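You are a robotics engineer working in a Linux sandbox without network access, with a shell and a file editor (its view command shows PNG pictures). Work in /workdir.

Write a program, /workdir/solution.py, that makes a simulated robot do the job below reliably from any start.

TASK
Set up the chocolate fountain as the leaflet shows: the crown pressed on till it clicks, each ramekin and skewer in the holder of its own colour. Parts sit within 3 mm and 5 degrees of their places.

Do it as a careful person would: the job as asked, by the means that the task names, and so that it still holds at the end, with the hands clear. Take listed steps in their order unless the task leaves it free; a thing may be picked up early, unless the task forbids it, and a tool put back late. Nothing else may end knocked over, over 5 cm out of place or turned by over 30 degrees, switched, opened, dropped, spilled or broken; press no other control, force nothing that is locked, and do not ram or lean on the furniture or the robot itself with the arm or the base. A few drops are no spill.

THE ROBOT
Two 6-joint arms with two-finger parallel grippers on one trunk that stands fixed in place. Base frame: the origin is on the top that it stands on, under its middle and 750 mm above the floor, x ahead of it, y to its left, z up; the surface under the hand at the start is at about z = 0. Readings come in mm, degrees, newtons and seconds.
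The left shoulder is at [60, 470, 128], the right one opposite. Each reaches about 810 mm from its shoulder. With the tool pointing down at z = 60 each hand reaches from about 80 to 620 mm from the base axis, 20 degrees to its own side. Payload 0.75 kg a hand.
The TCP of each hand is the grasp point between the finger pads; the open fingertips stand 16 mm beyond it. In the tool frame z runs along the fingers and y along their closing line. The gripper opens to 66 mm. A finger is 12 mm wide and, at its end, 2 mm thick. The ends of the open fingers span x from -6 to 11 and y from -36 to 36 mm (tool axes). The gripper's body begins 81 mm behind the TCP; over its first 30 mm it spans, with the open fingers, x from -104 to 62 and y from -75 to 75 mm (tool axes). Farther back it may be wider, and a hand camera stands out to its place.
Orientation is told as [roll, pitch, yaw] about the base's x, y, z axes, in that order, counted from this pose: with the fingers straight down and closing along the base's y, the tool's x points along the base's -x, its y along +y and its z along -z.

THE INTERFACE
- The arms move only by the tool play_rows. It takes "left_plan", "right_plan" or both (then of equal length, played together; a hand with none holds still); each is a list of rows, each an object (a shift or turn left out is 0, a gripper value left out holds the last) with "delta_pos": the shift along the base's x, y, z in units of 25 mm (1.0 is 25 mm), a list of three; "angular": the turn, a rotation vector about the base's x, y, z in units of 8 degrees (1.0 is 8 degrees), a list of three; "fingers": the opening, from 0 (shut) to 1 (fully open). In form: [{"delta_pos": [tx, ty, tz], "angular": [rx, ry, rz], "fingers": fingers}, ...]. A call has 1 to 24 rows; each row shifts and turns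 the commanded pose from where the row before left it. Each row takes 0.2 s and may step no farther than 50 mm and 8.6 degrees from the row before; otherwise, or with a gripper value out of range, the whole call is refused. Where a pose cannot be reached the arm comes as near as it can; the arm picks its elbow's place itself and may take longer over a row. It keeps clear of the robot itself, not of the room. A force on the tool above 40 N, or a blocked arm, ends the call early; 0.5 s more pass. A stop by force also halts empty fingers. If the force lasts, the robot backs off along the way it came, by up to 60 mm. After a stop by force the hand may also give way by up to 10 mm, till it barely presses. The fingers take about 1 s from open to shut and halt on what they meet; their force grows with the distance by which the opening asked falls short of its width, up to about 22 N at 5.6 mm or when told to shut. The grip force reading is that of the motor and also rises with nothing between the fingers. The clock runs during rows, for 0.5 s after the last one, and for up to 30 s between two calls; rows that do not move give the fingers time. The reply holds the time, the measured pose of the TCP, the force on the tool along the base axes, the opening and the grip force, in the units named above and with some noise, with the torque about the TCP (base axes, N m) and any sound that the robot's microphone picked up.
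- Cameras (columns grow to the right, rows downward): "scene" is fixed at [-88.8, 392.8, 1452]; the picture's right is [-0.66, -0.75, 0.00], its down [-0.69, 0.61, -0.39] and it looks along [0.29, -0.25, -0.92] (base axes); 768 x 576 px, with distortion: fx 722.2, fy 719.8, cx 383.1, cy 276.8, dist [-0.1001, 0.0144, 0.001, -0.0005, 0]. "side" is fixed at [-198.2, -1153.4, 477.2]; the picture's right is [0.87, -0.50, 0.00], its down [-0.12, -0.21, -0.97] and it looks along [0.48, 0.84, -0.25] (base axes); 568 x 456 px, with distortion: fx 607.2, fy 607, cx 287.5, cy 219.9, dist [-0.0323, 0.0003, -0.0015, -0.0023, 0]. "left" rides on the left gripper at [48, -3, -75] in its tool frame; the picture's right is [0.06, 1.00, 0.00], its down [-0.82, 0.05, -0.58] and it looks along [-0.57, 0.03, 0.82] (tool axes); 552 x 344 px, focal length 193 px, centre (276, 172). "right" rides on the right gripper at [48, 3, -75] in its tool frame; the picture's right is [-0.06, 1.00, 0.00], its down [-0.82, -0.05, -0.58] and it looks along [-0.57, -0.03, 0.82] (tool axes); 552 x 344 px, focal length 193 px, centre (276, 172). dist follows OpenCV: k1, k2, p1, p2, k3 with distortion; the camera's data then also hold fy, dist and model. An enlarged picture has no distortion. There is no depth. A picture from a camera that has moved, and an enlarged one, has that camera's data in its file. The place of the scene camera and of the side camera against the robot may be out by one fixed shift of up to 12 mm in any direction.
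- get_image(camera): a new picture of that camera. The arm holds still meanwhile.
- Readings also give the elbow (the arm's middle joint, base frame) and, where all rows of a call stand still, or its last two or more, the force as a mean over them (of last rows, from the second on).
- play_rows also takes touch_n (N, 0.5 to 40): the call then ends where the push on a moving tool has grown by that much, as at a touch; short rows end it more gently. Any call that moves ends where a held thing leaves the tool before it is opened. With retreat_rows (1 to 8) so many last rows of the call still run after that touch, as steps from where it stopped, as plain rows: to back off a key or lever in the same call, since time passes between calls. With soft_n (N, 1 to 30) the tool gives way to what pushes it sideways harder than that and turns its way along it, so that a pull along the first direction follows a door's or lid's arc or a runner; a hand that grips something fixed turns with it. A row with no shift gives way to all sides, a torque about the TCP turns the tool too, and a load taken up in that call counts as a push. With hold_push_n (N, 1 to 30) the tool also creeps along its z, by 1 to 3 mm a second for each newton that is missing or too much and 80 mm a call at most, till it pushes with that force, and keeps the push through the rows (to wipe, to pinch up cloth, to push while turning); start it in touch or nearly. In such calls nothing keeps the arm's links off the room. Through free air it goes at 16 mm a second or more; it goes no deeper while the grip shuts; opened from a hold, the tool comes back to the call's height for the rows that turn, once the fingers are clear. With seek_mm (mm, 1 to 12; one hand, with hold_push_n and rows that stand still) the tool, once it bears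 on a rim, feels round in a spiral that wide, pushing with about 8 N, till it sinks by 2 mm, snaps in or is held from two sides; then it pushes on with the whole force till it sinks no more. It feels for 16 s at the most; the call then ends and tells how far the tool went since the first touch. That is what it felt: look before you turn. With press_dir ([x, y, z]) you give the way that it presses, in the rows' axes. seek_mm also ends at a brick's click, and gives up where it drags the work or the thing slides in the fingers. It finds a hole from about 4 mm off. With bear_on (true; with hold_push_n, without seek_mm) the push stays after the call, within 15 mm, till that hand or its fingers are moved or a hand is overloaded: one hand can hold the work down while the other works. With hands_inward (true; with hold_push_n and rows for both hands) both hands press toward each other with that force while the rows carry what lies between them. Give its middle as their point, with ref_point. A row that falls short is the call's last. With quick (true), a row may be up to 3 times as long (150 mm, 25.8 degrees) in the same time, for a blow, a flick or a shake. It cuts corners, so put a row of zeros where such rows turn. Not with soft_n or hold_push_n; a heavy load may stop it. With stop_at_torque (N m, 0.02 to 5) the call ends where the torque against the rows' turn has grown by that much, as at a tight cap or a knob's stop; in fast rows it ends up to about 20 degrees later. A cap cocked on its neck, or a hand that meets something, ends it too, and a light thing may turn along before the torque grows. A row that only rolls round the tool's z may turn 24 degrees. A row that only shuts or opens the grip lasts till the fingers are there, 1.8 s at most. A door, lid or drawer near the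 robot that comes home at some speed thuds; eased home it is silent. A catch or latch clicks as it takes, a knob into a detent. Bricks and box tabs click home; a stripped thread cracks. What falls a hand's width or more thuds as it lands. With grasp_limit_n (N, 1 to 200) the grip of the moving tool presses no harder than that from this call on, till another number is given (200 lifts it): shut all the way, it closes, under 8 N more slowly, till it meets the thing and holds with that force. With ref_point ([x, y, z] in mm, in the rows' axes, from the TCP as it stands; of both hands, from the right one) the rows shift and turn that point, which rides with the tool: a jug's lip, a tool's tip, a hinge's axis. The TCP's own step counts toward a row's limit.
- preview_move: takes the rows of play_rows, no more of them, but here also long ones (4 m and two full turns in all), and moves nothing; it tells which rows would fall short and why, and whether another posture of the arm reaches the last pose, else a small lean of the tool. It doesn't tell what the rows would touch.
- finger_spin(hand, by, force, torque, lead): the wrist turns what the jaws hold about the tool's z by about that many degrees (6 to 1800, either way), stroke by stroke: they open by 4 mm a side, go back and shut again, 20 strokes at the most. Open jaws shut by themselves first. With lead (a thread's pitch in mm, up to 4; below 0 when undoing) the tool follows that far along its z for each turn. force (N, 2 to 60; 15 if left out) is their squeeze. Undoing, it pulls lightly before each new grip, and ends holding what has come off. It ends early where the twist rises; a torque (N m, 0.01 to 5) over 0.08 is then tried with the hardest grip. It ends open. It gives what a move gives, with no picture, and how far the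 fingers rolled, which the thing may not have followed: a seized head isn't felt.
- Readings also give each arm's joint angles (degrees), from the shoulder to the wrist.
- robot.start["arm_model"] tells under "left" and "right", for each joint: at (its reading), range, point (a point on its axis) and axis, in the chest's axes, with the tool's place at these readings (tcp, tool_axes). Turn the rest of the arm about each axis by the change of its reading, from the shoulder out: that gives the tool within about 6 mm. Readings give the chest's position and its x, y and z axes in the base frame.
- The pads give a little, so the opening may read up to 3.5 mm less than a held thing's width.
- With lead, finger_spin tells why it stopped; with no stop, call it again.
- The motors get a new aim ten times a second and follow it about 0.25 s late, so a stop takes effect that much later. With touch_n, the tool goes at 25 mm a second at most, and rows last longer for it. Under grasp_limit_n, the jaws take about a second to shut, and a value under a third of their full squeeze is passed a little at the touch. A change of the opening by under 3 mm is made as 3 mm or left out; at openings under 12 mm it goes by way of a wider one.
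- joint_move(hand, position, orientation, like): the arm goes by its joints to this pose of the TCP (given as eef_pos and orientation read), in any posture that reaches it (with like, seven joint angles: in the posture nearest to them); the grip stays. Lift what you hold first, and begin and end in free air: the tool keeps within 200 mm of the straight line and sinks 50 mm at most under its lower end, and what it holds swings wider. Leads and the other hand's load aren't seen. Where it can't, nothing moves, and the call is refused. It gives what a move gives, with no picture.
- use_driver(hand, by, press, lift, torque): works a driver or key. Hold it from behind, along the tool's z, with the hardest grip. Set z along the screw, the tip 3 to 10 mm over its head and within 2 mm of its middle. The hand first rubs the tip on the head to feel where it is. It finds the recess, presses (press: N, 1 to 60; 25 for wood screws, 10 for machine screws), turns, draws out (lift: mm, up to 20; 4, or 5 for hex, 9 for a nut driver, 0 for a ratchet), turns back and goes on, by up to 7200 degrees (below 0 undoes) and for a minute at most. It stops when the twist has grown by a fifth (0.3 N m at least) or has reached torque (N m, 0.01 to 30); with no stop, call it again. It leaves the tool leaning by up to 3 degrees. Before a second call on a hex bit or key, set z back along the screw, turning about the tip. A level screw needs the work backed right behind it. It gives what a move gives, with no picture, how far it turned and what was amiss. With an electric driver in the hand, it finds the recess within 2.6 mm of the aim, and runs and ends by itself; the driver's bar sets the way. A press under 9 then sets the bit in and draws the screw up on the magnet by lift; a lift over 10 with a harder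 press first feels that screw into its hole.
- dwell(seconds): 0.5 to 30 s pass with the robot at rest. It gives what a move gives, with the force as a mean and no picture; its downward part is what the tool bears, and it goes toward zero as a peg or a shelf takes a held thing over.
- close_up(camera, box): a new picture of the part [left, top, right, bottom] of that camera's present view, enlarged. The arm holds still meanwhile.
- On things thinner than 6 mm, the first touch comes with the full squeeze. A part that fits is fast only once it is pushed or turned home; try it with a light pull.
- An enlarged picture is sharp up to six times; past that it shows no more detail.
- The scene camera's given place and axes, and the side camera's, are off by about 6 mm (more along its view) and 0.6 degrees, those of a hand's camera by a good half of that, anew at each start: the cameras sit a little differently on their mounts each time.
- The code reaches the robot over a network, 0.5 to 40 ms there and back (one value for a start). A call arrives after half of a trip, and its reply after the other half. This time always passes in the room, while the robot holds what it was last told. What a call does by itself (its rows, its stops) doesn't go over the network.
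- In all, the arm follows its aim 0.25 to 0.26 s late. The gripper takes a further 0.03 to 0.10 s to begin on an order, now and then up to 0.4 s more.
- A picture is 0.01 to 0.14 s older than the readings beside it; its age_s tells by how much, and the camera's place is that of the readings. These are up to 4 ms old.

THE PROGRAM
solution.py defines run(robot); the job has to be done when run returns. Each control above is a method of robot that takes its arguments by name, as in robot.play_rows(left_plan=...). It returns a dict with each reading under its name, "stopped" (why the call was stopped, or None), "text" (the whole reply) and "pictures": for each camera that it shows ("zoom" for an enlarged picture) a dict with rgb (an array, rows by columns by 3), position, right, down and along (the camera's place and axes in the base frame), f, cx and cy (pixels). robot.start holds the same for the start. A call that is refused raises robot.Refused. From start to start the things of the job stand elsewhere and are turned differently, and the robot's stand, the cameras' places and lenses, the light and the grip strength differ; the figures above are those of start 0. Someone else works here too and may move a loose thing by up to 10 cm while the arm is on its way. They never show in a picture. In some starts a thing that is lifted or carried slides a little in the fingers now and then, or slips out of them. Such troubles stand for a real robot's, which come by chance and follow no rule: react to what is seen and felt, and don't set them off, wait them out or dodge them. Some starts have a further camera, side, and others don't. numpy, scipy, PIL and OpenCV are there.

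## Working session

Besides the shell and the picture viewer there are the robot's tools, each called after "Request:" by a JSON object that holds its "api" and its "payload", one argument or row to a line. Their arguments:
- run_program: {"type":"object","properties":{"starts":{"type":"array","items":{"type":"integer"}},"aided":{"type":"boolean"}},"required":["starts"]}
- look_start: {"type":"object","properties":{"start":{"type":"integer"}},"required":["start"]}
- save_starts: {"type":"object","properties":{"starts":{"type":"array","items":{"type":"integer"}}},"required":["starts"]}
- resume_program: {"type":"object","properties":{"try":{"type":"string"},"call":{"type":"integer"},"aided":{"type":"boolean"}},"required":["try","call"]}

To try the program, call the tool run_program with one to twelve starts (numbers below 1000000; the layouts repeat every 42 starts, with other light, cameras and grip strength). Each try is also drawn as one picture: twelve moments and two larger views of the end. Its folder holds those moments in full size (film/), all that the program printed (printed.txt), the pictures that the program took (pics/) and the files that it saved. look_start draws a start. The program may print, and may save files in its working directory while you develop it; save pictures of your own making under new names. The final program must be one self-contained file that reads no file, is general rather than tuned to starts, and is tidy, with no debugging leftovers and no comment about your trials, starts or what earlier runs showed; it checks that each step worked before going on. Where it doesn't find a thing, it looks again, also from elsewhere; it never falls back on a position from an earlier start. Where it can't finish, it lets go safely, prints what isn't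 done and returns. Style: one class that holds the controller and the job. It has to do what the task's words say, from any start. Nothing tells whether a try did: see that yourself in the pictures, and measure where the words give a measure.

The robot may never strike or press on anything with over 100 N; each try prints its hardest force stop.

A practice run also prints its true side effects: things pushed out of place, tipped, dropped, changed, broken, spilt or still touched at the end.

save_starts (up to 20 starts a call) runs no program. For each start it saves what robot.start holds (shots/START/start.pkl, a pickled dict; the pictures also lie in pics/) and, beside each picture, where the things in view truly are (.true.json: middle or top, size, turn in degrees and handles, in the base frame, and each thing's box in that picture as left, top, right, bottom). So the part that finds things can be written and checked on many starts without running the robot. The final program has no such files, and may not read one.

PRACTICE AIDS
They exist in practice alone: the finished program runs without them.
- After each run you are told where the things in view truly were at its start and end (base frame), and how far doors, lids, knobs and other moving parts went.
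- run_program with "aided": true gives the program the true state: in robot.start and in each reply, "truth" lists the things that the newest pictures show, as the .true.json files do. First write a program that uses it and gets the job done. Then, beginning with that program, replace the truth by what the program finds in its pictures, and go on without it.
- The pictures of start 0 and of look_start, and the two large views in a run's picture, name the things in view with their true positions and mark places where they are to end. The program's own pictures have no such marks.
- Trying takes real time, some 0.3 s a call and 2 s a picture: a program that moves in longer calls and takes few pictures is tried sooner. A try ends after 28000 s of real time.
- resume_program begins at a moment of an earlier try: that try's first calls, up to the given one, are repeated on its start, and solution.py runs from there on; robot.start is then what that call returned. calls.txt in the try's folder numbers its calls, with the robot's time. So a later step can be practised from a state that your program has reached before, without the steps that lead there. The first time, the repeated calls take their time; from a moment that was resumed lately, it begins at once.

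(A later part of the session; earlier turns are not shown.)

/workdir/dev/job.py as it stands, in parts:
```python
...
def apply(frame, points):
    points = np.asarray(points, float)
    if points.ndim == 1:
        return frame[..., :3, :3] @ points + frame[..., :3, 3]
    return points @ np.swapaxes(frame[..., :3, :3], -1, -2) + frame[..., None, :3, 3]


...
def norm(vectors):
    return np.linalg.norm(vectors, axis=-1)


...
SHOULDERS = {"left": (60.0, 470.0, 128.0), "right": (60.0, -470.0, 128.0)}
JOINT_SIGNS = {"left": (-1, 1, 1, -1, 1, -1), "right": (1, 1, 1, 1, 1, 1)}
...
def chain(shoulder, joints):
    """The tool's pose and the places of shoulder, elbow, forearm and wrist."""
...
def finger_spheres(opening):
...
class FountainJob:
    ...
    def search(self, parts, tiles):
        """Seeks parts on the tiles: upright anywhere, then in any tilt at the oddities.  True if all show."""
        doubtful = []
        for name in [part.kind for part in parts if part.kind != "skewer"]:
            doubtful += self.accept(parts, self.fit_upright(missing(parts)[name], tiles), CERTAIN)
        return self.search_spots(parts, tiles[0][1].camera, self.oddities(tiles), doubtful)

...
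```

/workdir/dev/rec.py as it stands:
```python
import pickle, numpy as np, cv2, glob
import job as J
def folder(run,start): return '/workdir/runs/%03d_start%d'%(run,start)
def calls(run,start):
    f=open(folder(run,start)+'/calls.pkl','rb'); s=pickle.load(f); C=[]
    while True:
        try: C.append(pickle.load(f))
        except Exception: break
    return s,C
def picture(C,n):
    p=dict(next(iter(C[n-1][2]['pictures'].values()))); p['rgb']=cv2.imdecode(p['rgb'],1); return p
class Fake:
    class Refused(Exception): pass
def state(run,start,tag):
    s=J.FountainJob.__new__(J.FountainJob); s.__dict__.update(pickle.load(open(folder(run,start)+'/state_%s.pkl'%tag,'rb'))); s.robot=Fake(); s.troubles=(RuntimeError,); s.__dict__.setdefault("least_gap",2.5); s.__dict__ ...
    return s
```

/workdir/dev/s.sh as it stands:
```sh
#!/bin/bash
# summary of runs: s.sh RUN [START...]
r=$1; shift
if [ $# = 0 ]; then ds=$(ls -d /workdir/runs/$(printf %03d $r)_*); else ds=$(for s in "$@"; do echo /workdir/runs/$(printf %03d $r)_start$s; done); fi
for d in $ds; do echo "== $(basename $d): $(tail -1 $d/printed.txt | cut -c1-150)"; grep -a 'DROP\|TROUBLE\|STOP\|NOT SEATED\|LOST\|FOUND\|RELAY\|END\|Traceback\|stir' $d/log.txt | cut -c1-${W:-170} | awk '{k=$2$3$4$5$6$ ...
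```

Request:
{"api": "run_program", "payload": {
  "starts": [30,31,32,33,34,35]
}}

```text
start 30: the program ran to its end; ended at 1222 s after 846 calls; force stops 1, the hardest at 40 N; side effects: none; picture: runs/023_start30/film.png
truly, at the start (base frame, mm): fountain base middle [347.0, 71.0, 54.0], turned -90.0 degrees; fountain basin middle [406.0, 308.0, 32.0], turned -90.0 degrees; auger middle [447.0, 443.0, 95.0], turned -90.0 degrees; fountain tower middle [360.0, -129.0, 77.0], turned -90.0 degrees; large tier middle [307.0, 426.0, 27.0], turned -90.0 degrees; medium tier middle [188.0, 303.0, 24.0], turned -2.0 degrees; small tier middle [451.0, -387.0, 12.0], turned 164.0 degrees; strawberry ramekin middle [177.0, -264.0, 28.0], turned 108.0 degrees; sponge ramekin middle [278.0, -243.0, 34.0], turned 16.0 degrees; marshmallow ramekin middle [263.0, -134.0, 34.0], turned -131.0 degrees; dipping skewer middle [455.0, -144.0, 88.0], turned -90.0 degrees; dipping skewer middle [452.0, -302.0, 88.0], turned -90.0 degrees; dipping skewer middle [452.0, -224.0, 88.0], turned -90.0 degrees; dipping skewer middle [455.0, -108.0, 88.0], turned -90.0 degrees; dipping skewer middle [456.0, -262.0, 88.0], turned -90.0 degrees; dipping skewer middle [455.0, -186.0, 88.0], turned -90.0 degrees
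truly, at the end (base frame, mm): fountain base middle [348.0, 69.0, 54.0], turned -90.0 degrees; fountain basin middle [350.0, 69.0, 98.0], turned -63.0 degrees; auger middle [349.0, 69.0, 153.0], turned -143.0 degrees; fountain tower middle [350.0, 69.0, 147.0], turned -81.0 degrees; large tier middle [351.0, 69.0, 136.0], turned -132.0 degrees; medium tier middle [351.0, 70.0, 165.0], turned 30.0 degrees; small tier middle [350.0, 69.0, 191.0], turned 133.0 degrees; strawberry ramekin middle [273.0, 141.0, 46.0], turned -16.0 degrees; sponge ramekin middle [274.0, -5.0, 46.0], turned -24.0 degrees; marshmallow ramekin middle [244.0, 67.0, 46.0], turned -107.0 degrees; dipping skewer middle [356.0, 190.0, 88.0], turned 30.0 degrees; dipping skewer middle [399.0, 176.0, 88.0], turned 32.0 degrees; dipping skewer middle [434.0, 150.0, 88.0], turned 40.0 degrees; dipping skewer middle [434.0, -15.0, 88.0], turned -121.0 degrees; dipping skewer middle [400.0, -41.0, 88.0], turned -69.0 degrees; dipping skewer middle [354.0, -51.0, 88.0], turned -90.0 degrees
The fountain is set up.

start 31: the program ran to its end; ended at 848 s after 620 calls; force stops 0; side effects: none; picture: runs/023_start31/film.png
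truly, at the start (base frame, mm): fountain base middle [397.0, 71.0, 54.0], turned -90.0 degrees; fountain basin middle [456.0, 308.0, 32.0], turned -90.0 degrees; auger middle [497.0, 443.0, 95.0], turned -90.0 degrees; fountain tower middle [410.0, -129.0, 77.0], turned -90.0 degrees; large tier middle [280.0, 442.0, 27.0], turned -42.0 degrees; medium tier middle [305.0, 283.0, 25.0], turned -90.0 degrees; small tier middle [398.0, -255.0, 24.0], turned -14.0 degrees; strawberry ramekin middle [318.0, -124.0, 34.0], turned -90.0 degrees; sponge ramekin middle [227.0, -145.0, 28.0], turned 125.0 degrees; marshmallow ramekin middle [284.0, -313.0, 34.0], turned 160.0 degrees; dipping skewer middle [505.0, -143.0, 88.0], turned -90.0 degrees; dipping skewer middle [502.0, -302.0, 88.0], turned -90.0 degrees; dipping skewer middle [502.0, -224.0, 88.0], turned -90.0 degrees; dipping skewer middle [505.0, -108.0, 88.0], turned -90.0 degrees; dipping skewer middle [506.0, -261.0, 88.0], turned -90.0 degrees; dipping skewer middle [505.0, -186.0, 88.0], turned -90.0 degrees
truly, at the end (base frame, mm): fountain base middle [397.0, 71.0, 54.0], turned -90.0 degrees; fountain basin middle [397.0, 70.0, 98.0], turned -120.0 degrees; auger middle [397.0, 71.0, 153.0], turned -130.0 degrees; fountain tower middle [397.0, 70.0, 147.0], turned -81.0 degrees; large tier middle [397.0, 70.0, 136.0], turned -81.0 degrees; medium tier middle [397.0, 70.0, 165.0], turned -97.0 degrees; small tier middle [397.0, 71.0, 191.0], turned 126.0 degrees; strawberry ramekin middle [321.0, 143.0, 46.0], turned -70.0 degrees; sponge ramekin middle [291.0, 71.0, 46.0], turned 168.0 degrees; marshmallow ramekin middle [322.0, -1.0, 46.0], turned 180.0 degrees; dipping skewer middle [404.0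, 193.0, 88.0], turned 31.0 degrees; dipping skewer middle [446.0, 179.0, 88.0], turned 21.0 degrees; dipping skewer middle [482.0, 156.0, 88.0], turned 41.0 degrees; dipping skewer middle [486.0, -11.0, 88.0], turned -121.0 degrees; dipping skewer middle [449.0, -35.0, 88.0], turned -81.0 degrees; dipping skewer middle [404.0, -49.0, 88.0], turned -100.0 degrees
The fountain is set up.

start 32: the program ran to its end; ended at 878 s after 648 calls; force stops 0; side effects: none; picture: runs/023_start32/film.png
truly, at the start (base frame, mm): fountain base middle [347.0, 71.0, 54.0], turned -90.0 degrees; fountain basin middle [406.0, 308.0, 32.0], turned -90.0 degrees; auger middle [447.0, 443.0, 95.0], turned -90.0 degrees; fountain tower middle [324.0, -121.0, 77.0], turned -144.0 degrees; large tier middle [307.0, 426.0, 27.0], turned -90.0 degrees; medium tier middle [217.0, 297.0, 25.0], turned 169.0 degrees; small tier middle [324.0, -243.0, 24.0], turned 170.0 degrees; strawberry ramekin middle [246.0, -127.0, 34.0], turned 9.0 degrees; sponge ramekin middle [230.0, -207.0, 34.0], turned -93.0 degrees; marshmallow ramekin middle [147.0, -295.0, 27.0], turned 92.0 degrees; dipping skewer middle [455.0, -143.0, 88.0], turned -90.0 degrees; dipping skewer middle [452.0, -302.0, 88.0], turned -90.0 degrees; dipping skewer middle [452.0, -224.0, 88.0], turned -90.0 degrees; dipping skewer middle [455.0, -108.0, 88.0], turned -90.0 degrees; dipping skewer middle [456.0, -261.0, 88.0], turned -90.0 degrees; dipping skewer middle [455.0, -186.0, 88.0], turned -90.0 degrees
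truly, at the end (base frame, mm): fountain base middle [347.0, 71.0, 54.0], turned -90.0 degrees; fountain basin middle [348.0, 70.0, 98.0], turned -121.0 degrees; auger middle [347.0, 71.0, 153.0], turned -138.0 degrees; fountain tower middle [348.0, 70.0, 147.0], turned -124.0 degrees; large tier middle [349.0, 69.0, 136.0], turned -129.0 degrees; medium tier middle [349.0, 70.0, 165.0], turned 157.0 degrees; small tier middle [349.0, 70.0, 191.0], turned 119.0 degrees; strawberry ramekin middle [272.0, 144.0, 46.0], turned 20.0 degrees; sponge ramekin middle [242.0, 72.0, 46.0], turned -91.0 degrees; marshmallow ramekin middle [271.0, -2.0, 46.0], turned -37.0 degrees; dipping skewer middle [358.0, 190.0, 88.0], turned 31.0 degrees; dipping skewer middle [398.0, 181.0, 88.0], turned 31.0 degrees; dipping skewer middle [436.0, 153.0, 88.0], turned 41.0 degrees; dipping skewer middle [436.0, -12.0, 88.0], turned -120.0 degrees; dipping skewer middle [397.0, -40.0, 88.0], turned -70.0 degrees; dipping skewer middle [354.0, -50.0, 88.0], turned -89.0 degrees
The fountain is set up.

start 33: the program ran to its end; ended at 798 s after 593 calls; force stops 0; side effects: none; picture: runs/023_start33/film.png
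truly, at the start (base frame, mm): fountain base middle [347.0, 71.0, 54.0], turned -90.0 degrees; fountain basin middle [406.0, 308.0, 32.0], turned -90.0 degrees; auger middle [447.0, 443.0, 95.0], turned -90.0 degrees; fountain tower middle [380.0, -118.0, 77.0], turned 85.0 degrees; large tier middle [261.0, 485.0, 27.0], turned -57.0 degrees; medium tier middle [244.0, 331.0, 25.0], turned -6.0 degrees; small tier middle [338.0, -241.0, 24.0], turned -31.0 degrees; strawberry ramekin middle [239.0, -124.0, 34.0], turned -23.0 degrees; sponge ramekin middle [175.0, -320.0, 28.0], turned -160.0 degrees; marshmallow ramekin middle [207.0, -208.0, 34.0], turned 15.0 degrees; dipping skewer middle [455.0, -143.0, 88.0], turned -90.0 degrees; dipping skewer middle [452.0, -302.0, 88.0], turned -90.0 degrees; dipping skewer middle [452.0, -224.0, 88.0], turned -90.0 degrees; dipping skewer middle [455.0, -108.0, 88.0], turned -90.0 degrees; dipping skewer middle [456.0, -261.0, 88.0], turned -90.0 degrees; dipping skewer middle [455.0, -186.0, 88.0], turned -90.0 degrees
truly, at the end (base frame, mm): fountain base middle [347.0, 71.0, 54.0], turned -90.0 degrees; fountain basin middle [346.0, 71.0, 98.0], turned -110.0 degrees; auger middle [347.0, 71.0, 153.0], turned -136.0 degrees; fountain tower middle [346.0, 70.0, 147.0], turned 94.0 degrees; large tier middle [345.0, 69.0, 136.0], turned -107.0 degrees; medium tier middle [346.0, 69.0, 165.0], turned -15.0 degrees; small tier middle [346.0, 70.0, 191.0], turned 88.0 degrees; strawberry ramekin middle [271.0, 144.0, 46.0], turned -14.0 degrees; sponge ramekin middle [242.0, 72.0, 46.0], turned 56.0 degrees; marshmallow ramekin middle [271.0, -1.0, 46.0], turned 25.0 degrees; dipping skewer middle [354.0, 193.0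, 88.0], turned 30.0 degrees; dipping skewer middle [396.0, 182.0, 88.0], turned 29.0 degrees; dipping skewer middle [432.0, 157.0, 88.0], turned 41.0 degrees; dipping skewer middle [432.0, -14.0, 88.0], turned -121.0 degrees; dipping skewer middle [398.0, -40.0, 88.0], turned -68.0 degrees; dipping skewer middle [358.0, -51.0, 88.0], turned -102.0 degrees
The fountain is set up.

start 34: the program ran to its end; ended at 1354 s after 950 calls; force stops 0; side effects: none; picture: runs/023_start34/film.png
truly, at the start (base frame, mm): fountain base middle [297.0, 71.0, 54.0], turned -90.0 degrees; fountain basin middle [356.0, 308.0, 32.0], turned -90.0 degrees; auger middle [397.0, 443.0, 95.0], turned -90.0 degrees; fountain tower middle [310.0, -129.0, 77.0], turned -90.0 degrees; large tier middle [250.0, 485.0, 27.0], turned 160.0 degrees; medium tier middle [129.0, 318.0, 22.0], turned 162.0 degrees; small tier middle [289.0, -219.0, 24.0], turned 8.0 degrees; strawberry ramekin middle [168.0, -165.0, 34.0], turned 146.0 degrees; sponge ramekin middle [127.0, -274.0, 28.0], turned -99.0 degrees; marshmallow ramekin middle [223.0, -392.0, 27.0], turned -6.0 degrees; dipping skewer middle [405.0, -144.0, 88.0], turned -90.0 degrees; dipping skewer middle [402.0, -302.0, 88.0], turned -90.0 degrees; dipping skewer middle [402.0, -224.0, 88.0], turned -90.0 degrees; dipping skewer middle [405.0, -108.0, 88.0], turned -90.0 degrees; dipping skewer middle [406.0, -262.0, 88.0], turned -90.0 degrees; dipping skewer middle [405.0, -186.0, 88.0], turned -90.0 degrees
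truly, at the end (base frame, mm): fountain base middle [297.0, 71.0, 54.0], turned -90.0 degrees; fountain basin middle [297.0, 72.0, 98.0], turned -120.0 degrees; auger middle [297.0, 71.0, 153.0], turned -143.0 degrees; fountain tower middle [297.0, 72.0, 147.0], turned -79.0 degrees; large tier middle [297.0, 71.0, 136.0], turned 89.0 degrees; medium tier middle [296.0, 72.0, 165.0], turned -118.0 degrees; small tier middle [297.0, 72.0, 191.0], turned -5.0 degrees; strawberry ramekin middle [221.0, 144.0, 46.0], turned 175.0 degrees; sponge ramekin middle [192.0, 72.0, 46.0], turned -169.0 degrees; marshmallow ramekin middle [221.0, -1.0, 46.0], turned -150.0 degrees; dipping skewer middle [304.0, 192.0, 88.0], turned 20.0 degrees; dipping skewer middle [346.0, 181.0, 88.0], turned 10.0 degrees; dipping skewer middle [380.0, 154.0, 88.0], turned 39.0 degrees; dipping skewer middle [381.0, -15.0, 88.0], turned -122.0 degrees; dipping skewer middle [345.0, -36.0, 88.0], turned -61.0 degrees; dipping skewer middle [302.0, -49.0, 88.0], turned -90.0 degrees
The fountain is set up.

start 35: the program ran to its end; ended at 888 s after 643 calls; force stops 0; side effects: none; picture: runs/023_start35/film.png
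truly, at the start (base frame, mm): fountain base middle [397.0, 21.0, 54.0], turned -90.0 degrees; fountain basin middle [456.0, 258.0, 32.0], turned -90.0 degrees; auger middle [497.0, 393.0, 95.0], turned -90.0 degrees; fountain tower middle [433.0, -154.0, 77.0], turned 3.0 degrees; large tier middle [278.0, 386.0, 27.0], turned -92.0 degrees; medium tier middle [305.0, 233.0, 25.0], turned -90.0 degrees; small tier middle [544.0, -430.0, 18.0], turned -104.0 degrees; strawberry ramekin middle [255.0, -189.0, 34.0], turned 143.0 degrees; sponge ramekin middle [198.0, -339.0, 27.0], turned -82.0 degrees; marshmallow ramekin middle [331.0, -296.0, 34.0], turned -126.0 degrees; dipping skewer middle [505.0, -193.0, 88.0], turned -90.0 degrees; dipping skewer middle [502.0, -352.0, 88.0], turned -90.0 degrees; dipping skewer middle [502.0, -274.0, 88.0], turned -90.0 degrees; dipping skewer middle [505.0, -158.0, 88.0], turned -90.0 degrees; dipping skewer middle [506.0, -311.0, 88.0], turned -90.0 degrees; dipping skewer middle [505.0, -236.0, 88.0], turned -90.0 degrees
truly, at the end (base frame, mm): fountain base middle [397.0, 21.0, 54.0], turned -90.0 degrees; fountain basin middle [399.0, 21.0, 98.0], turned -110.0 degrees; auger middle [398.0, 20.0, 153.0], turned -129.0 degrees; fountain tower middle [399.0, 21.0, 147.0], turned 93.0 degrees; large tier middle [400.0, 21.0, 136.0], turned -161.0 degrees; medium tier middle [400.0, 21.0, 165.0], turned -123.0 degrees; small tier middle [399.0, 21.0, 191.0], turned -42.0 degrees; strawberry ramekin middle [322.0, 93.0, 46.0], turned 134.0 degrees; sponge ramekin middle [292.0, 21.0, 46.0], turned 86.0 degrees; marshmallow ramekin middle [322.0, -53.0, 46.0], turned -95.0 degrees; dipping skewer middle [403.0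, 142.0, 88.0], turned 22.0 degrees; dipping skewer middle [447.0, 131.0, 88.0], turned 20.0 degrees; dipping skewer middle [486.0, 104.0, 88.0], turned 40.0 degrees; dipping skewer middle [483.0, -65.0, 88.0], turned -120.0 degrees; dipping skewer middle [445.0, -87.0, 88.0], turned -70.0 degrees; dipping skewer middle [404.0, -96.0, 88.0], turned -99.0 degrees
The fountain is set up.
```

```bash
cd /workdir/dev; H=30 ./s.sh 23 | grep -v ' stir \|LOST'; grep -a -A18 'SURVEY' /workdir/runs/023_start30/log.txt | cut -c1-150 | head -20; grep -a 'note ram\|INSTALL ram\|DONE ram\|FOUND ram' /workdir/runs/023_start30/log.txt | cut -c1-150
```

```text
== 023_start30: The fountain is set up.
  83 STOP stopped in row 5 (right hand): the held thing left the tool; the commanded pose is now the measured one
  83 TROUBLE RuntimeError('the arm was stopped: stopped in row 5 (right hand): the held thing left the tool; the commanded pose is now the measured one') < install place 
  94 FOUND ramekin [ 114.8 -204.4   42.8] t179.8 0
  94   RELAY ('right', 130, 15.6) [138.6  90.3  27. ] t90.0 25.4s
 127 STOP stopped in row 7 (right hand): the held thing left the tool; the commanded pose is now the measured one
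 127 TROUBLE RuntimeError('the arm was stopped: stopped in row 7 (right hand): the held thing left the tool; the commanded pose is now the measured one') < install place 
 138 FOUND ramekin [ 201.8 -118.2   54.6] t179.4 1
 138   RELAY ('right', 125, 15.2) [ 198.5 -115.    39. ] t90.0 22.7s
 260 TROUBLE RuntimeError("the ramekin doesn't go in") < install place pass_gate
 299 TROUBLE RuntimeError("the ramekin doesn't go in") < install place pass_gate
 356 STOP stopped in row 4 (left hand): the force on the tool passed its limit at 40 N (the readings are from after the stop); the commanded pose is now the measured one
 356 TROUBLE RuntimeError('the arm was stopped: stopped in row 4 (left hand): the force on the tool passed its limit at 40 N (the readings are from after the stop); the c
 368 FOUND basin [399.5 275.8  12.2] t0.1 None
== 023_start31: The fountain is set up.
 620 END 867s cpu 80s mem 782MB
== 023_start32: The fountain is set up.
 105 TROUBLE RuntimeError('the ramekin is not where it was') < install fetch close_in aim_at
 115 FOUND ramekin [ 253.4 -292.    12.1] t0.8 1
 648 END 929s cpu 75s mem 606MB
== 023_start33: The fountain is set up.
 593 END 795s cpu 65s mem 561MB
== 023_start34: The fountain is set up.
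  79 STOP short row 2 (row 2: the arm would meet the robot's body; short by 4.0 mm and 0.0 degrees)
  79 TROUBLE RuntimeError("the arm was stopped: it can't reach there") < install fetch close_in glide
  93 STOP short row 2 (row 2: the arm would meet the robot's body; short by 3.0 mm and 0.0 degrees)
 100 STOP stopped in row 5 (right hand): the held thing left the tool; the commanded pose is now the measured one
 100 TROUBLE RuntimeError('the arm was stopped: stopped in row 5 (right hand): the held thing left the tool; the commanded pose is now the measured one') < install fetch 
 162 FOUND ramekin [ 222.1 -375.    26.5] t89.4 2
 167 STOP short row 3 (row 3: the arm would meet the robot's body; short by 4.0 mm and 0.0 degrees)
 167 TROUBLE RuntimeError("the arm was stopped: it can't reach there") < install fetch close_in glide
 184 FOUND ramekin [ 111.5 -303.3   32.1] t77.8 2
 186 TROUBLE RuntimeError('the ramekin is not where it was') < install fetch close_in aim_at
 237 FOUND ramekin [212.9  92.6  73. ] t17.6 2
 241 TROUBLE RuntimeError('the ramekin is not where it was') < install fetch close_in aim_at
 281 FOUND ramekin [190.9  79.7  96. ] t110.6 2
 284 TROUBLE RuntimeError('the ramekin is not where it was') < install fetch close_in aim_at
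 377 TROUBLE RuntimeError("the ramekin can't be found") < install find_again
 389 FOUND ramekin [ 222.1 -374.9   27.9] t91.1 2
 389   RELAY None None 22.9s
 394 STOP short row 4 (row 4: the arm would meet the robot's body; short by 6.0 mm and 0.0 degrees)
 394 TROUBLE RuntimeError("the arm was stopped: it can't reach there") < install fetch close_in glide
 403   RELAY ('right', 100, 11.8) [ 163.2 -193.    39. ] t90.0 24.2s
 584 STOP stopped in row 8 (left hand): the held thing left the tool; the commanded pose is now the measured one
 584 TROUBLE RuntimeError('the arm was stopped: stopped in row 8 (left hand): the held thing left the tool; the commanded pose is now the measured one') < install place a
== 023_start35: The fountain is set up.
  78 FOUND skewer [ 512.1 -310.4   24. ] t2.2 4
 268 STOP stopped in row 5 (left hand): the held thing left the tool; the commanded pose is now the measured one
 268 TROUBLE RuntimeError('the arm was stopped: stopped in row 5 (left hand): the held thing left the tool; the commanded pose is now the measured one') < install fetch l
 279 FOUND large tier [279.1 387.6  11.9] t0.3 None
 643 END 922s cpu 85s mem 765MB
  71 SURVEY rack [ 452.9 -208.     0. ] t0.0 138s
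  71    ramekin (array([ 174., -266.,   29.]), 22) [0.41 0.27 0.32] 0
  71    ramekin (array([ 261., -137.,   34.]), 0) [0.17 0.41 0.42] 2
  71    ramekin (array([ 276., -246.,   34.]), 1) [0.33 0.34 0.33] 1
  71    basin (array([407., 304.,  32.]), 0)  None
  71    auger (array([450., 439.,  95.]), 1)  None
  71    tower (array([ 358., -132.,   77.]), 0)  None
  71    large tier (array([309., 423.,  26.]), 0)  None
  71    medium tier (array([189., 300.,  25.]), 14)  None
  71    small tier (array([ 447., -390.,   12.]), 0)  None
  71    crown (array([ 339., -371.,   18.]), 20)  None
  71    skewer (array([ 454., -113.,   88.]), 2) [0.24 0.51 0.25] 3
  71    skewer (array([ 454., -148.,   88.]), 2) [0.63 0.2  0.16] 0
  71    skewer (array([ 454., -191.,   88.]), 1) [0.35 0.22 0.43] 5
  71    skewer (array([ 451., -229.,   88.]), 3) [0.47 0.4  0.14] 2
  71    skewer (array([ 454., -266.,   88.]), 1) [0.22 0.29 0.49] 4
  71    skewer (array([ 450., -307.,   88.]), 3) [0.54 0.32 0.14] 1
  71 INSTALL ramekin [ 181.8 -265.8    9.4] t22.3 138s
  72   plan ('right', 35, 3.1) 0.9s
  67   note ramekin 0.94 ev 0.94 [ 276.1 -245.8   12.3] t0.5 slid 1.0 
  68   note ramekin 0.93 ev 0.93 [ 261.7 -136.7   12.7] t0.5 slid 1.0 
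  71   note ramekin 0.96 ev 0.96 [ 181.8 -265.8    9.4] t22.3 slid 2.0 
  71 INSTALL ramekin [ 181.8 -265.8    9.4] t22.3 138s
  90 INSTALL ramekin None 166s
  94   note ramekin 0.92 ev 0.92 [ 114.8 -204.4   42.8] t179.8 slid 3.0 new 1.00
  94 FOUND ramekin [ 114.8 -204.4   42.8] t179.8 0
 113 INSTALL ramekin [ 261.7 -136.7   12.7] t0.5 229s
 134 INSTALL ramekin None 259s
 138   note ramekin 0.82 ev 0.82 [ 201.8 -118.2   54.6] t179.4 slid 4.0 new 1.00
 138 FOUND ramekin [ 201.8 -118.2   54.6] t179.4 1
 157 INSTALL ramekin [ 276.1 -245.8   12.3] t0.5 322s
 182 DONE ramekin [0.6 0.1 1. ] t0.1
 182 INSTALL ramekin [144.6  93.9  25.6] t87.7 355s
 211 DONE ramekin [ 0.8 -0.5  1.3] t0.5
 211 INSTALL ramekin [ 200.7 -113.7   37. ] t90.0 388s
 262 INSTALL ramekin [241.8  67.3  27.5] t0.8 478s
 317 INSTALL ramekin [109.2 105.4  28.5] t89.5 566s
 344 DONE ramekin [ 0.6 -0.7 -0.6] t0.5
```

```bash
cd /workdir/dev; awk '$1>=70 && $1<=190' /workdir/runs/023_start34/log.txt | cut -c1-190 | grep -av 'not genuine\|^ *[0-9]*    \(skewer\|basin\|auger\|tower\|.* tier\|crown\)' | head -90; grep -ah "meet the robot" /workdir/runs/*/log.txt -l 2>/dev/null | head -30
```

```text
  70    fit fit_upright scene ramekin 0.94 n206 [ 142.2 -269.4    9.5] t23.2 moved [ 3.8 -1.3 -4.6] 16.4deg
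  70   note ramekin 0.94 ev 0.94 [ 142.3 -269.7    8.5] t23.2 slid -1.0 
  71    fit fit_upright scene ramekin 0.44 n211 [ 315.6 -363.2    5.8] t5.5 moved [ 0.1 -2.9 -3.4] 2.3deg
  72    fit fit_upright scene crown 0.87 n298 [ 315.1 -361.8   23.5] t0.7 moved [-3.2  2.9  8.2] 1.4deg
  72   note crown 0.87 ev 0.87 [ 323.8 -369.8    0.3] t0.7 slid -23.0 
  72   odd [[231, -387], [53, 11], [189, 33], [343, -31], [189, 117], [379, -11], [305, -37]]
  73   note ramekin 0.76 ev 0.76 [ 232.3 -366.3   27.1] t90.8 slid 1.0 
  73 SURVEY rack [ 412.1 -199.4    0. ] t0.0 141s
  73    ramekin (array([ 230., -388.,   27.]), 91) [0.2  0.4  0.39] 2
  73    ramekin (array([ 134., -270.,   28.]), 23) [0.35 0.33 0.32] 1
  73    ramekin (array([ 175., -161.,   33.]), 1) [0.4  0.28 0.32] 0
  73 INSTALL ramekin [ 232.3 -366.3   27.1] t90.8 141s
  74   plan ('right', 70, 4.8) 0.5s
  75   travel right [ -4. -20. 145.  23.  66.  81.] err [ 1.7 -0.5  1.7]
  76    fit look_at right ramekin 0.80 n110 [ 229.9 -368.5   27. ] t90.3 moved [-2.6 -2.2  0.1] 0.7deg
  79 STOP short row 2 (row 2: the arm would meet the robot's body; short by 4.0 mm and 0.0 degrees)
  79 TROUBLE RuntimeError("the arm was stopped: it can't reach there") < install fetch close_in glide
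  82   travel right [-50. -15.  85.   0. 100.   0.] err [ 0.4 -1.5 -4.3]
  83    locate review_base plate score 0.79 n 600 [-0.  0.  0.] [ 0.   -0.    0.01] sd [0.08 0.07 0.1 ]
  85 INSTALL ramekin [ 229.9 -368.5   27. ] t90.3 156s
  86   plan ('right', -50, 8.7) 0.9s
  88   travel right [ -22.   -6.  143.   34.   77. -117.] err [0.3 0.5 0.1]
  89    fit look_at right ramekin 0.83 n213 [ 231.6 -368.1   26.9] t89.5 moved [1.7 0.3 0.2] 0.8deg
  93 STOP short row 2 (row 2: the arm would meet the robot's body; short by 3.0 mm and 0.0 degrees)
  98   settle 6 [ 1.  -2.5  4.1]
  99   grip 0 -> 52.2
 100 STOP stopped in row 5 (right hand): the held thing left the tool; the commanded pose is now the measured one
 100 TROUBLE RuntimeError('the arm was stopped: stopped in row 5 (right hand): the held thing left the tool; the commanded pose is now the measured one') < install fetch lift glide
 101   grip 0 -> 0.0
 101 LOST ramekin [ 233.8 -367.2   63.5] t90.5
 104   travel right [-50. -15.  85.   0. 100.   0.] err [ 18.8  -0.4 -16.6]
 105    locate review_base plate score 0.79 n 600 [-0.  0.  0.] [ 0.   -0.    0.01] sd [0.08 0.07 0.1 ]
 107 INSTALL ramekin [ 142.3 -269.7    8.5] t23.2 179s
 108   plan ('right', 15, 0.4) 0.2s
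 110   travel right [ 88. -34. 151. -19.  51. -26.] err [-4.2 -2.2 -7.5]
 111    fit look_at right ramekin 0.89 n212 [ 140.3 -267.6   10.6] t23.1 moved [-2.   1.8  2.1] 0.6deg
 115   settle 1 [-0.4  0.1 -0.4]
 116   grip 0 -> 52.6
 118    fit look_in_hand right ramekin 0.72 n144 [ 140.5 -268.4   39. ] t23.5 moved [0.8 0.3 0. ] 0.2deg
 119   travel right [78. 36. 66. -8. 65. 30.] err [ 1.1 -1.7 -3. ]
 120    fit look_in_hand right ramekin 0.72 n122 [200.  74.  49.] t1.0 moved [-0.  -0.1  0.1] 0.1deg
 120    locate align plate score 0.77 n 344 [-0.3  0.1 -0. ] [-0.04  0.1   0.02] sd [0.1  0.09 0.2 ]
 122   push to 12 h 11.1 off [-0.2  0.7] F [1.0, 2.6, 4.5]
 123    fit look_in_hand right ramekin 0.70 n105 [199.   76.7  35.1] t0.1 moved [-0.  -0.1  0.1] 0.1deg
 123    locate align plate score 0.78 n 391 [ 0.2 -0.   0. ] [0.02 0.14 0.03] sd [0.11 0.1  0.2 ]
 123   settle 0 [-0.3  0.7  1.2]
 124   push to -2 h 4.4 off [-0.4  0.7] F [-1.1, 1.5, 16.8]
 125   stir to -3 h 1.2 off [-0.2  0.8] F [0.3, 5.6, 15.2]
 126   push to -3 h 1.2 off [-0.1  0.9] F [-1.9, -4.1, 12.8]
 130    locate align plate score 0.76 n 425 [-0.1  0.4  0.1] [ 0.04  0.05 -0.09] sd [0.1  0.09 0.21]
 130    fit look_at right ramekin 0.88 n154 [199.1  76.5  24.9] t0.3 moved [ 0.2  0.6 -0.3] 0.1deg
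 130 DONE ramekin [0.2 1.  0.9] t0.3
 130 INSTALL ramekin [ 175.6 -160.6   11.8] t0.6 211s
 132   travel right [-50. -15.  85.   0. 100.   0.] err [ 3.5 -1.2 -0.1]
 134   plan ('left', 25, 0.5) 0.3s
 136   travel left [-80.  41.  56.   0.  57.   0.] err [ 2.5 -0.6 -2.4]
 137    fit look_at left ramekin 0.89 n216 [ 175.6 -161.5   14.2] t0.3 moved [ 0.2 -0.9  2.3] 0.4deg
 142   settle 2 [ 0.7 -0.1  0.1]
 143   grip 0 -> 52.8
 145    fit look_in_hand left ramekin 0.82 n131 [ 178.2 -159.3   37.9] t0.9 moved [ 2.2 -1.5 -0. ] 0.1deg
 146   travel left [-66.  -6. 129.  13.  33. -26.] err [-1.3  2.8 -0.6]
 147    fit look_in_hand left ramekin 0.83 n94 [226.3 152.1  51.1] t0.0 moved [-0.   0.1  0. ] 0.1deg
 147    locate align plate score 0.67 n 432 [-0.1 -0.2  0.3] [ 0.05  0.16 -0.04] sd [0.12 0.12 0.16]
 149   push to 12 h 11.8 off [-0.5  1.5] F [0.0, -1.4, 4.6]
 150    fit look_in_hand left ramekin 0.83 n79 [227.  150.5  35.5] t0.1 moved [-0.  0. -0.] 0.1deg
 150    locate align plate score 0.66 n 336 [-0.3 -0.2 -0.1] [-0.02  0.06 -0.08] sd [0.16 0.16 0.2 ]
 151   settle 1 [0.  0.4 1.1]
 152   push to -2 h 1.0 off [ 0.3 -1. ] F [-0.1, 1.6, 10.6]
 153   push to -3 h 0.9 off [ 0.4 -1.2] F [-3.3, 6.6, 13.3]
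 157    locate align plate score 0.70 n 587 [0.5 0.4 0.2] [ 0.03  0.16 -0.05] sd [0.1  0.11 0.14]
 157    fit look_at left ramekin 0.83 n139 [228.2 147.7  24.8] t0.2 moved [-0.5  1.1  0. ] 0.6deg
 157 DONE ramekin [-0.2 -0.8  0.8] t0.2
 157 INSTALL ramekin None 245s
 158   travel left [ 50. -15.  85.   0. 100.   0.] err [-0.2 -3.3  1.6]
 161    fit find_again scene ramekin 0.63 n135 [ 214.2 -364.5   54.6] t89.4 moved [-19.9   2.7  -8.5] 1.4deg
 162    fit find_again scene ramekin 0.79 n199 [225.8   2.9   0.4] t1.8 moved [ -1.9   0.4 -23.7] 1.8deg
 162   note ramekin 0.63 ev 0.63 [ 222.1 -375.    26.5] t89.4 slid -28.0 new 1.00
 162 FOUND ramekin [ 222.1 -375.    26.5] t89.4 2
 162   plan ('right', 70, 8.5) 0.8s
 163   travel right [ -6. -13. 141.  21.  73.  85.] err [ 3.1 -1.8  0.5]
 164    fit look_at right ramekin 0.83 n105 [ 220.  -377.7   26.4] t90.1 moved [-1.7 -2.7 -0.4] 1.4deg
 167 STOP short row 3 (row 3: the arm would meet the robot's body; short by 4.0 mm and 0.0 degrees)
 167 TROUBLE RuntimeError("the arm was stopped: it can't reach there") < install fetch close_in glide
 170   travel right [-50. -15.  85.   0. 100.   0.] err [-0.8  1.3 -0.3]
 171    locate review_base plate score 0.81 n 600 [0.  0.3 0. ] [ 0.   -0.   -0.04] sd [0.08 0.06 0.1 ]
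 174 LOST ramekin [ 220.  -377.7   26.4] t90.1
 174 INSTALL ramekin None 266s
 177    fit find_again scene ramekin 0.73 n133 [ 222.9 -375.9   25.3] t90.9 moved [ 3.1  1.8 -1.4] 0.9deg
 178    fit find_again scene ramekin 0.81 n196 [226.1   3.1  -0.1] t1.6 moved [ -1.7   0.4 -24.1] 1.6deg
 178   new [[133, -278, 0], [182, -165, 12], [224, 144, 66], [198, 78, 66], [221, -412, 0], [241, -386, 0]]
/workdir/runs/017_start27/log.txt
/workdir/runs/020_start15/log.txt
/workdir/runs/020_start17/log.txt
/workdir/runs/023_start34/log.txt
```

```bash
cd /workdir/dev; cat > t44.py <<'E'
from rec import *
import os,re
np.set_printoptions(suppress=True,linewidth=200,precision=1)
def feats(side,r):
    told=np.radians(r[side+'_joint angles'])[[0,1,3,4,5,6]]*J.JOINT_SIGNS[side]
    tool,(sh,el,fo,wr)=J.chain(J.SHOULDERS[side],told)
    hand=np.concatenate([J.finger_spheres(66),J.GRIPPER]); c=J.apply(tool,hand[:,:3]); S=np.array(J.SHOULDERS[side])
    ped=J.norm(c-(*S[:2],57))-115-hand[:,3]; k=ped.argmin()
    wp=J.norm(wr-(*S[:2],57))-115-40
    return told,tool,ped[k],hand[k],c[k]-S*(1,1,0),wr-S*(1,1,0),wp
near=[]
for d in sorted(glob.glob('/workdir/runs/0[12]*_start*')):
    run,st=map(int,re.search(r'(\d+)_start(\d+)',d).groups())
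    if run<17 or not os.path.exists(d+'/calls.pkl'): continue
    S,C=calls(run,st)
    for n,(name,kw,r) in enumerate(C):
        if name!='play_rows': continue
        side='left' if 'left_plan' in kw else 'right'
        msg=[r[k] for k in r if 'out of reach' in k]
        told,tool,g,h,c,wr,wp=feats(side,r)
        if msg and 'body' in str(msg): print(run,st,n+1,side,np.degrees(told).round(),'gap %.0f'%g,'sph',h,'at',c,'wrist',wr,'%.0f'%wp,'tcp',tool[:3,3]-np.array(J.SHOULDERS[side])*(1,1,0),'z',tool[:3,2].round(2)*10,str(msg)[-40:])
        elif min(g,wp)<22: near.append((min(g,wp),run,st,n+1,side,np.degrees(told).round(),g,h,c,wr,wp))
near.sort(key=lambda x:x[0])
for x in near[:25]: print('ok',*x[1:6],'gap %.0f'%x[6],*x[7:10],'%.0f'%x[10])
E
python t44.py
```

```text
17 27 124 right [  67.  -13.  150.  -22.   57. -102.] gap 8 sph [-15.  45. -50.  12.] at [94.7 92.  86.6] wrist [ 77.1 179.8 215.7] 97 tcp [119.1 121.5  29.3] z [ 2.1 -2.9 -9.3] body; short by 3.0 mm and 0.0 degrees)"]
20 15 75 right [115.   5. 147. -37.  72. -50.] gap -1 sph [-15.  45. -50.  12.] at [  6.9 125.6  68.5] wrist [-95.5 205.7 156.6] 93 tcp [ 52.4 160.5  30.3] z [ 7.4 -2.3 -6.3] body; short by 7.0 mm and 0.0 degrees)"]
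20 17 67 left [144.  -8. 132.  23.  86.  84.] gap 49 sph [ -1.9 -34.4  14.7   1.4] at [-156.6   14.8  108.3] wrist [-214.5  156.4  262.5] 181 tcp [-185.8   37.9  104.3] z [ 1.4 -5.9 -7.9] body; short by 8.0 mm and 1.0 degrees)"]
20 17 73 left [134.  10. 127.  27.  95. 118.] gap 71 sph [ -1.9 -34.4  14.7   1.4] at [-178.2   30.8  106. ] wrist [-218.1  226.6  191. ] 187 tcp [-182.6   61.3   84.7] z [ 1.8 -8.3 -5.3] ody; short by 27.0 mm and 7.0 degrees)"]
20 17 201 left [141. -13. 133.  29.  87. -74.] gap 71 sph [ 8.3 34.4 14.7  1.4] at [-171.8    2.7  131.3] wrist [-194.4  158.6  281.1] 181 tcp [-194.5   33.   125.7] z [-0.  -6.3 -7.8] ody; short by 27.0 mm and 6.0 degrees)"]
20 17 209 left [131.   7. 129.  28.  93. -34.] gap 57 sph [  8.3 -34.4  14.7   1.4] at [-157.2   73.1   59.9] wrist [-199.1  229.8  204.7] 183 tcp [-182.1   68.1   88.7] z [ 0.9 -8.1 -5.8] ody; short by 27.0 mm and 5.0 degrees)"]
20 17 218 left [-166.  -18.  138.    8.   75.  106.] gap 28 sph [ -1.9 -34.4  14.7   1.4] at [-123.4  -69.3   84.2] wrist [-217.8  -55.5  279.3] 161 tcp [-160.6  -67.6   88.3] z [ 2.9 -0.6 -9.6] body; short by 5.0 mm and 2.0 degrees)"]
20 17 227 left [142.  -0. 130.  24.  90.  96.] gap 58 sph [ -1.9 -34.4  14.7   1.4] at [-165.4   15.5  108.4] wrist [-226.9  178.6  238.1] 186 tcp [-188.1   43.    96.6] z [ 1.9 -6.8 -7.1] ody; short by 10.0 mm and 2.0 degrees)"]
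20 17 235 left [138.  -3. 131.  26.  89. -59.] gap 70 sph [ 8.3 34.4 14.7  1.4] at [-176.2   17.5  115.8] wrist [-208.   187.9  246.9] 184 tcp [-189.    51.1  102.6] z [ 0.9 -6.8 -7.2] ody; short by 18.0 mm and 4.0 degrees)"]
20 17 244 left [-163.  -17.  138.    7.   76.  -66.] gap 27 sph [ 8.3 34.4 14.7  1.4] at [-120.2  -72.1   85.5] wrist [-217.8  -65.7  279.6] 163 tcp [-158.2  -74.1   89.1] z [ 3.  -0.4 -9.5] body; short by 7.0 mm and 2.0 degrees)"]
20 17 252 left [134.  10. 128.  26.  94. 118.] gap 69 sph [ -1.9 -34.4  14.7   1.4] at [-177.8   29.3  102.4] wrist [-217.3  223.4  191.6] 184 tcp [-182.2   60.3   81.8] z [ 1.8 -8.2 -5.5] ody; short by 27.0 mm and 8.0 degrees)"]
20 17 259 left [148. -10. 133.  21.  84.  81.] gap 46 sph [ -1.9 -34.4  14.7   1.4] at [-153.7   13.9  107.2] wrist [-218.1  137.3  274. ] 182 tcp [-185.6   33.5  106.5] z [ 1.6 -5.2 -8.4] body; short by 6.0 mm and 1.0 degrees)"]
23 34 79 right [ -1. -17. 149.  21.  60.  78.] gap 7 sph [-15. -45. -50.  12.] at [124.8  29.7  95.4] wrist [193.7  -2.4 232.8] 107 tcp [161.7  60.3  45.8] z [-1.6  3.1 -9.4] body; short by 4.0 mm and 0.0 degrees)"]
23 34 93 right [ -15.   -1.  148.   36.   68. -123.] gap 3 sph [ 15.  45. -50.  12.] at [126.8  24.8  75.6] wrist [211.  -57.7 179.4] 96 tcp [159.3  68.6  33.5] z [-2.6  6.3 -7.3] body; short by 3.0 mm and 0.0 degrees)"]
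23 34 167 right [ -4.  -9. 145.  19.  66.  77.] gap 6 sph [-11.9 -42.4 -37.    9.4] at [124.9  27.2  83.2] wrist [218.4 -13.4 217.5] 116 tcp [153.9  51.4  39.9] z [-3.2  3.2 -8.9] body; short by 4.0 mm and 0.0 degrees)"]
23 34 394 right [ -4.  -9. 145.  19.  67.  77.] gap 6 sph [-11.9 -42.4 -37.    9.4] at [125.2  27.2  83.7] wrist [220.3 -13.9 216.7] 117 tcp [153.8  51.4  40. ] z [-3.3  3.3 -8.8] body; short by 6.0 mm and 0.0 degrees)"]
ok 20 15 76 right [115.   5. 147. -37.  72. -50.] gap -1 [-15.  45. -50.  12.] [  6.9 125.6  68.5] [-95.5 205.7 156.6] 93
ok 20 16 86 right [110.  13. 144. -36.  77. 132.] gap -1 [ 15. -45. -50.  12.] [ 13.6 125.5  63.6] [-82.7 229.7 131. ] 100
ok 20 16 85 right [110.  13. 144. -36.  77. 132.] gap 0 [ 15. -45. -50.  12.] [ 13.4 126.3  64.1] [-82.9 230.2 132. ] 101
ok 20 16 84 right [111.  12. 143. -35.  78. 132.] gap 1 [ 15. -45. -50.  12.] [  9.6 127.2  67.3] [-87.1 230.6 135.4] 104
ok 23 34 579 left [-57. -20. 149. -10.  59. 136.] gap 1 [-15. -45. -50.  12.] [  61.6 -104.7   97.7] [ 100.8 -155.9  241. ] 106
ok 23 35 87 right [ 73. -12. 152. -33.  55. -96.] gap 1 [ -86.    9. -116.   21.] [  8.3 128.  105.9] [ 54.3 182.2 203. ] 85
ok 23 35 86 right [ 73. -12. 152. -32.  55. -96.] gap 1 [ -86.    9. -116.   21.] [  8.5 127.9 106.3] [ 54.9 181.9 203.4] 85
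ok 17 5 233 left [ -10.  -21.  149.   11.   60. -137.] gap 1 [-15.  45. -50.  12.] [119.8 -16.3 100.2] [181.5 -33.6 243.7] 108
ok 23 35 90 right [ 73. -11. 152. -33.  55. -97.] gap 1 [ -86.    9. -116.   21.] [  8.8 128.1 106.1] [ 54.8 182.7 203. ] 85
ok 23 35 89 right [ 73. -11. 152. -32.  55. -97.] gap 2 [ -86.    9. -116.   21.] [  8.7 128.2 106.1] [ 54.8 182.7 203. ] 85
ok 23 35 88 right [ 73. -11. 152. -33.  55. -96.] gap 2 [ -86.    9. -116.   21.] [  8.5 128.2 106. ] [ 54.5 182.8 203. ] 85
ok 23 34 581 left [-57. -21. 149. -10.  59. 136.] gap 2 [-15. -45. -50.  12.] [  61.9 -104.9   98.2] [  99.6 -155.1  242.2] 106
ok 17 5 232 left [ -11.  -21.  149.   11.   60. -137.] gap 2 [-15.  45. -50.  12.] [119.7 -16.6 100.9] [180.8 -33.8 244.6] 108
ok 23 35 85 right [ 73. -12. 152. -32.  55. -97.] gap 2 [ -86.    9. -116.   21.] [  9.  127.9 107. ] [ 56.1 181.3 204. ] 85
ok 23 34 580 left [-57. -21. 149. -10.  59. 135.] gap 2 [-15. -45. -50.  12.] [  62.1 -105.4   98.5] [  99.5 -155.6  242.6] 107
ok 23 32 82 right [111.   8. 148. -43.  69. -47.] gap 2 [ -9.  59. -97.  19.] [ -6.9 130.5  95.5] [-81.1 210.1 143.4] 86
ok 23 34 578 left [-57. -21. 149. -10.  60. 135.] gap 3 [-15. -45. -50.  12.] [  62.2 -104.4  101.7] [ 100.3 -155.   245.5] 109
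ok 20 18 75 right [ 86.  -9. 149. -28.  61. -82.] gap 3 [-15.  45. -50.  12.] [ 60.2 111.6  83.8] [ 15.3 203.3 203.1] 96
ok 20 18 76 right [ 85.  -9. 149. -28.  61. -82.] gap 3 [-15.  45. -50.  12.] [ 61.2 111.   83.8] [ 16.7 203.4 202.8] 96
ok 23 32 81 right [111.   8. 147. -43.  70. -47.] gap 3 [ -9.  59. -97.  19.] [ -7.4 130.8  95.8] [-81.6 210.4 143.6] 87
ok 23 34 99 right [ -15.   -1.  148.   36.   68. -123.] gap 3 [ 15.  45. -50.  12.] [125.9  25.4  74.8] [210.3 -57.1 178.4] 95
ok 20 18 74 right [ 86.  -9. 149. -28.  61. -82.] gap 3 [-15.  45. -50.  12.] [ 59.3 112.1  84.5] [ 14.5 202.9 204.6] 96
ok 18 13 220 left [  -1.  -22.  150.    6.   56. -123.] gap 3 [-15.  45. -50.  12.] [123.5   0.9  97.5] [179.5  -3.4 244.2] 104
ok 23 34 95 right [ -15.   -1.  148.   36.   68. -123.] gap 3 [ 15.  45. -50.  12.] [126.3  24.9  75.3] [210.6 -57.6 179.1] 95
ok 23 34 96 right [ -15.   -1.  148.   36.   68. -123.] gap 3 [ 15.  45. -50.  12.] [126.3  24.9  75.3] [210.6 -57.6 179.1] 95
```

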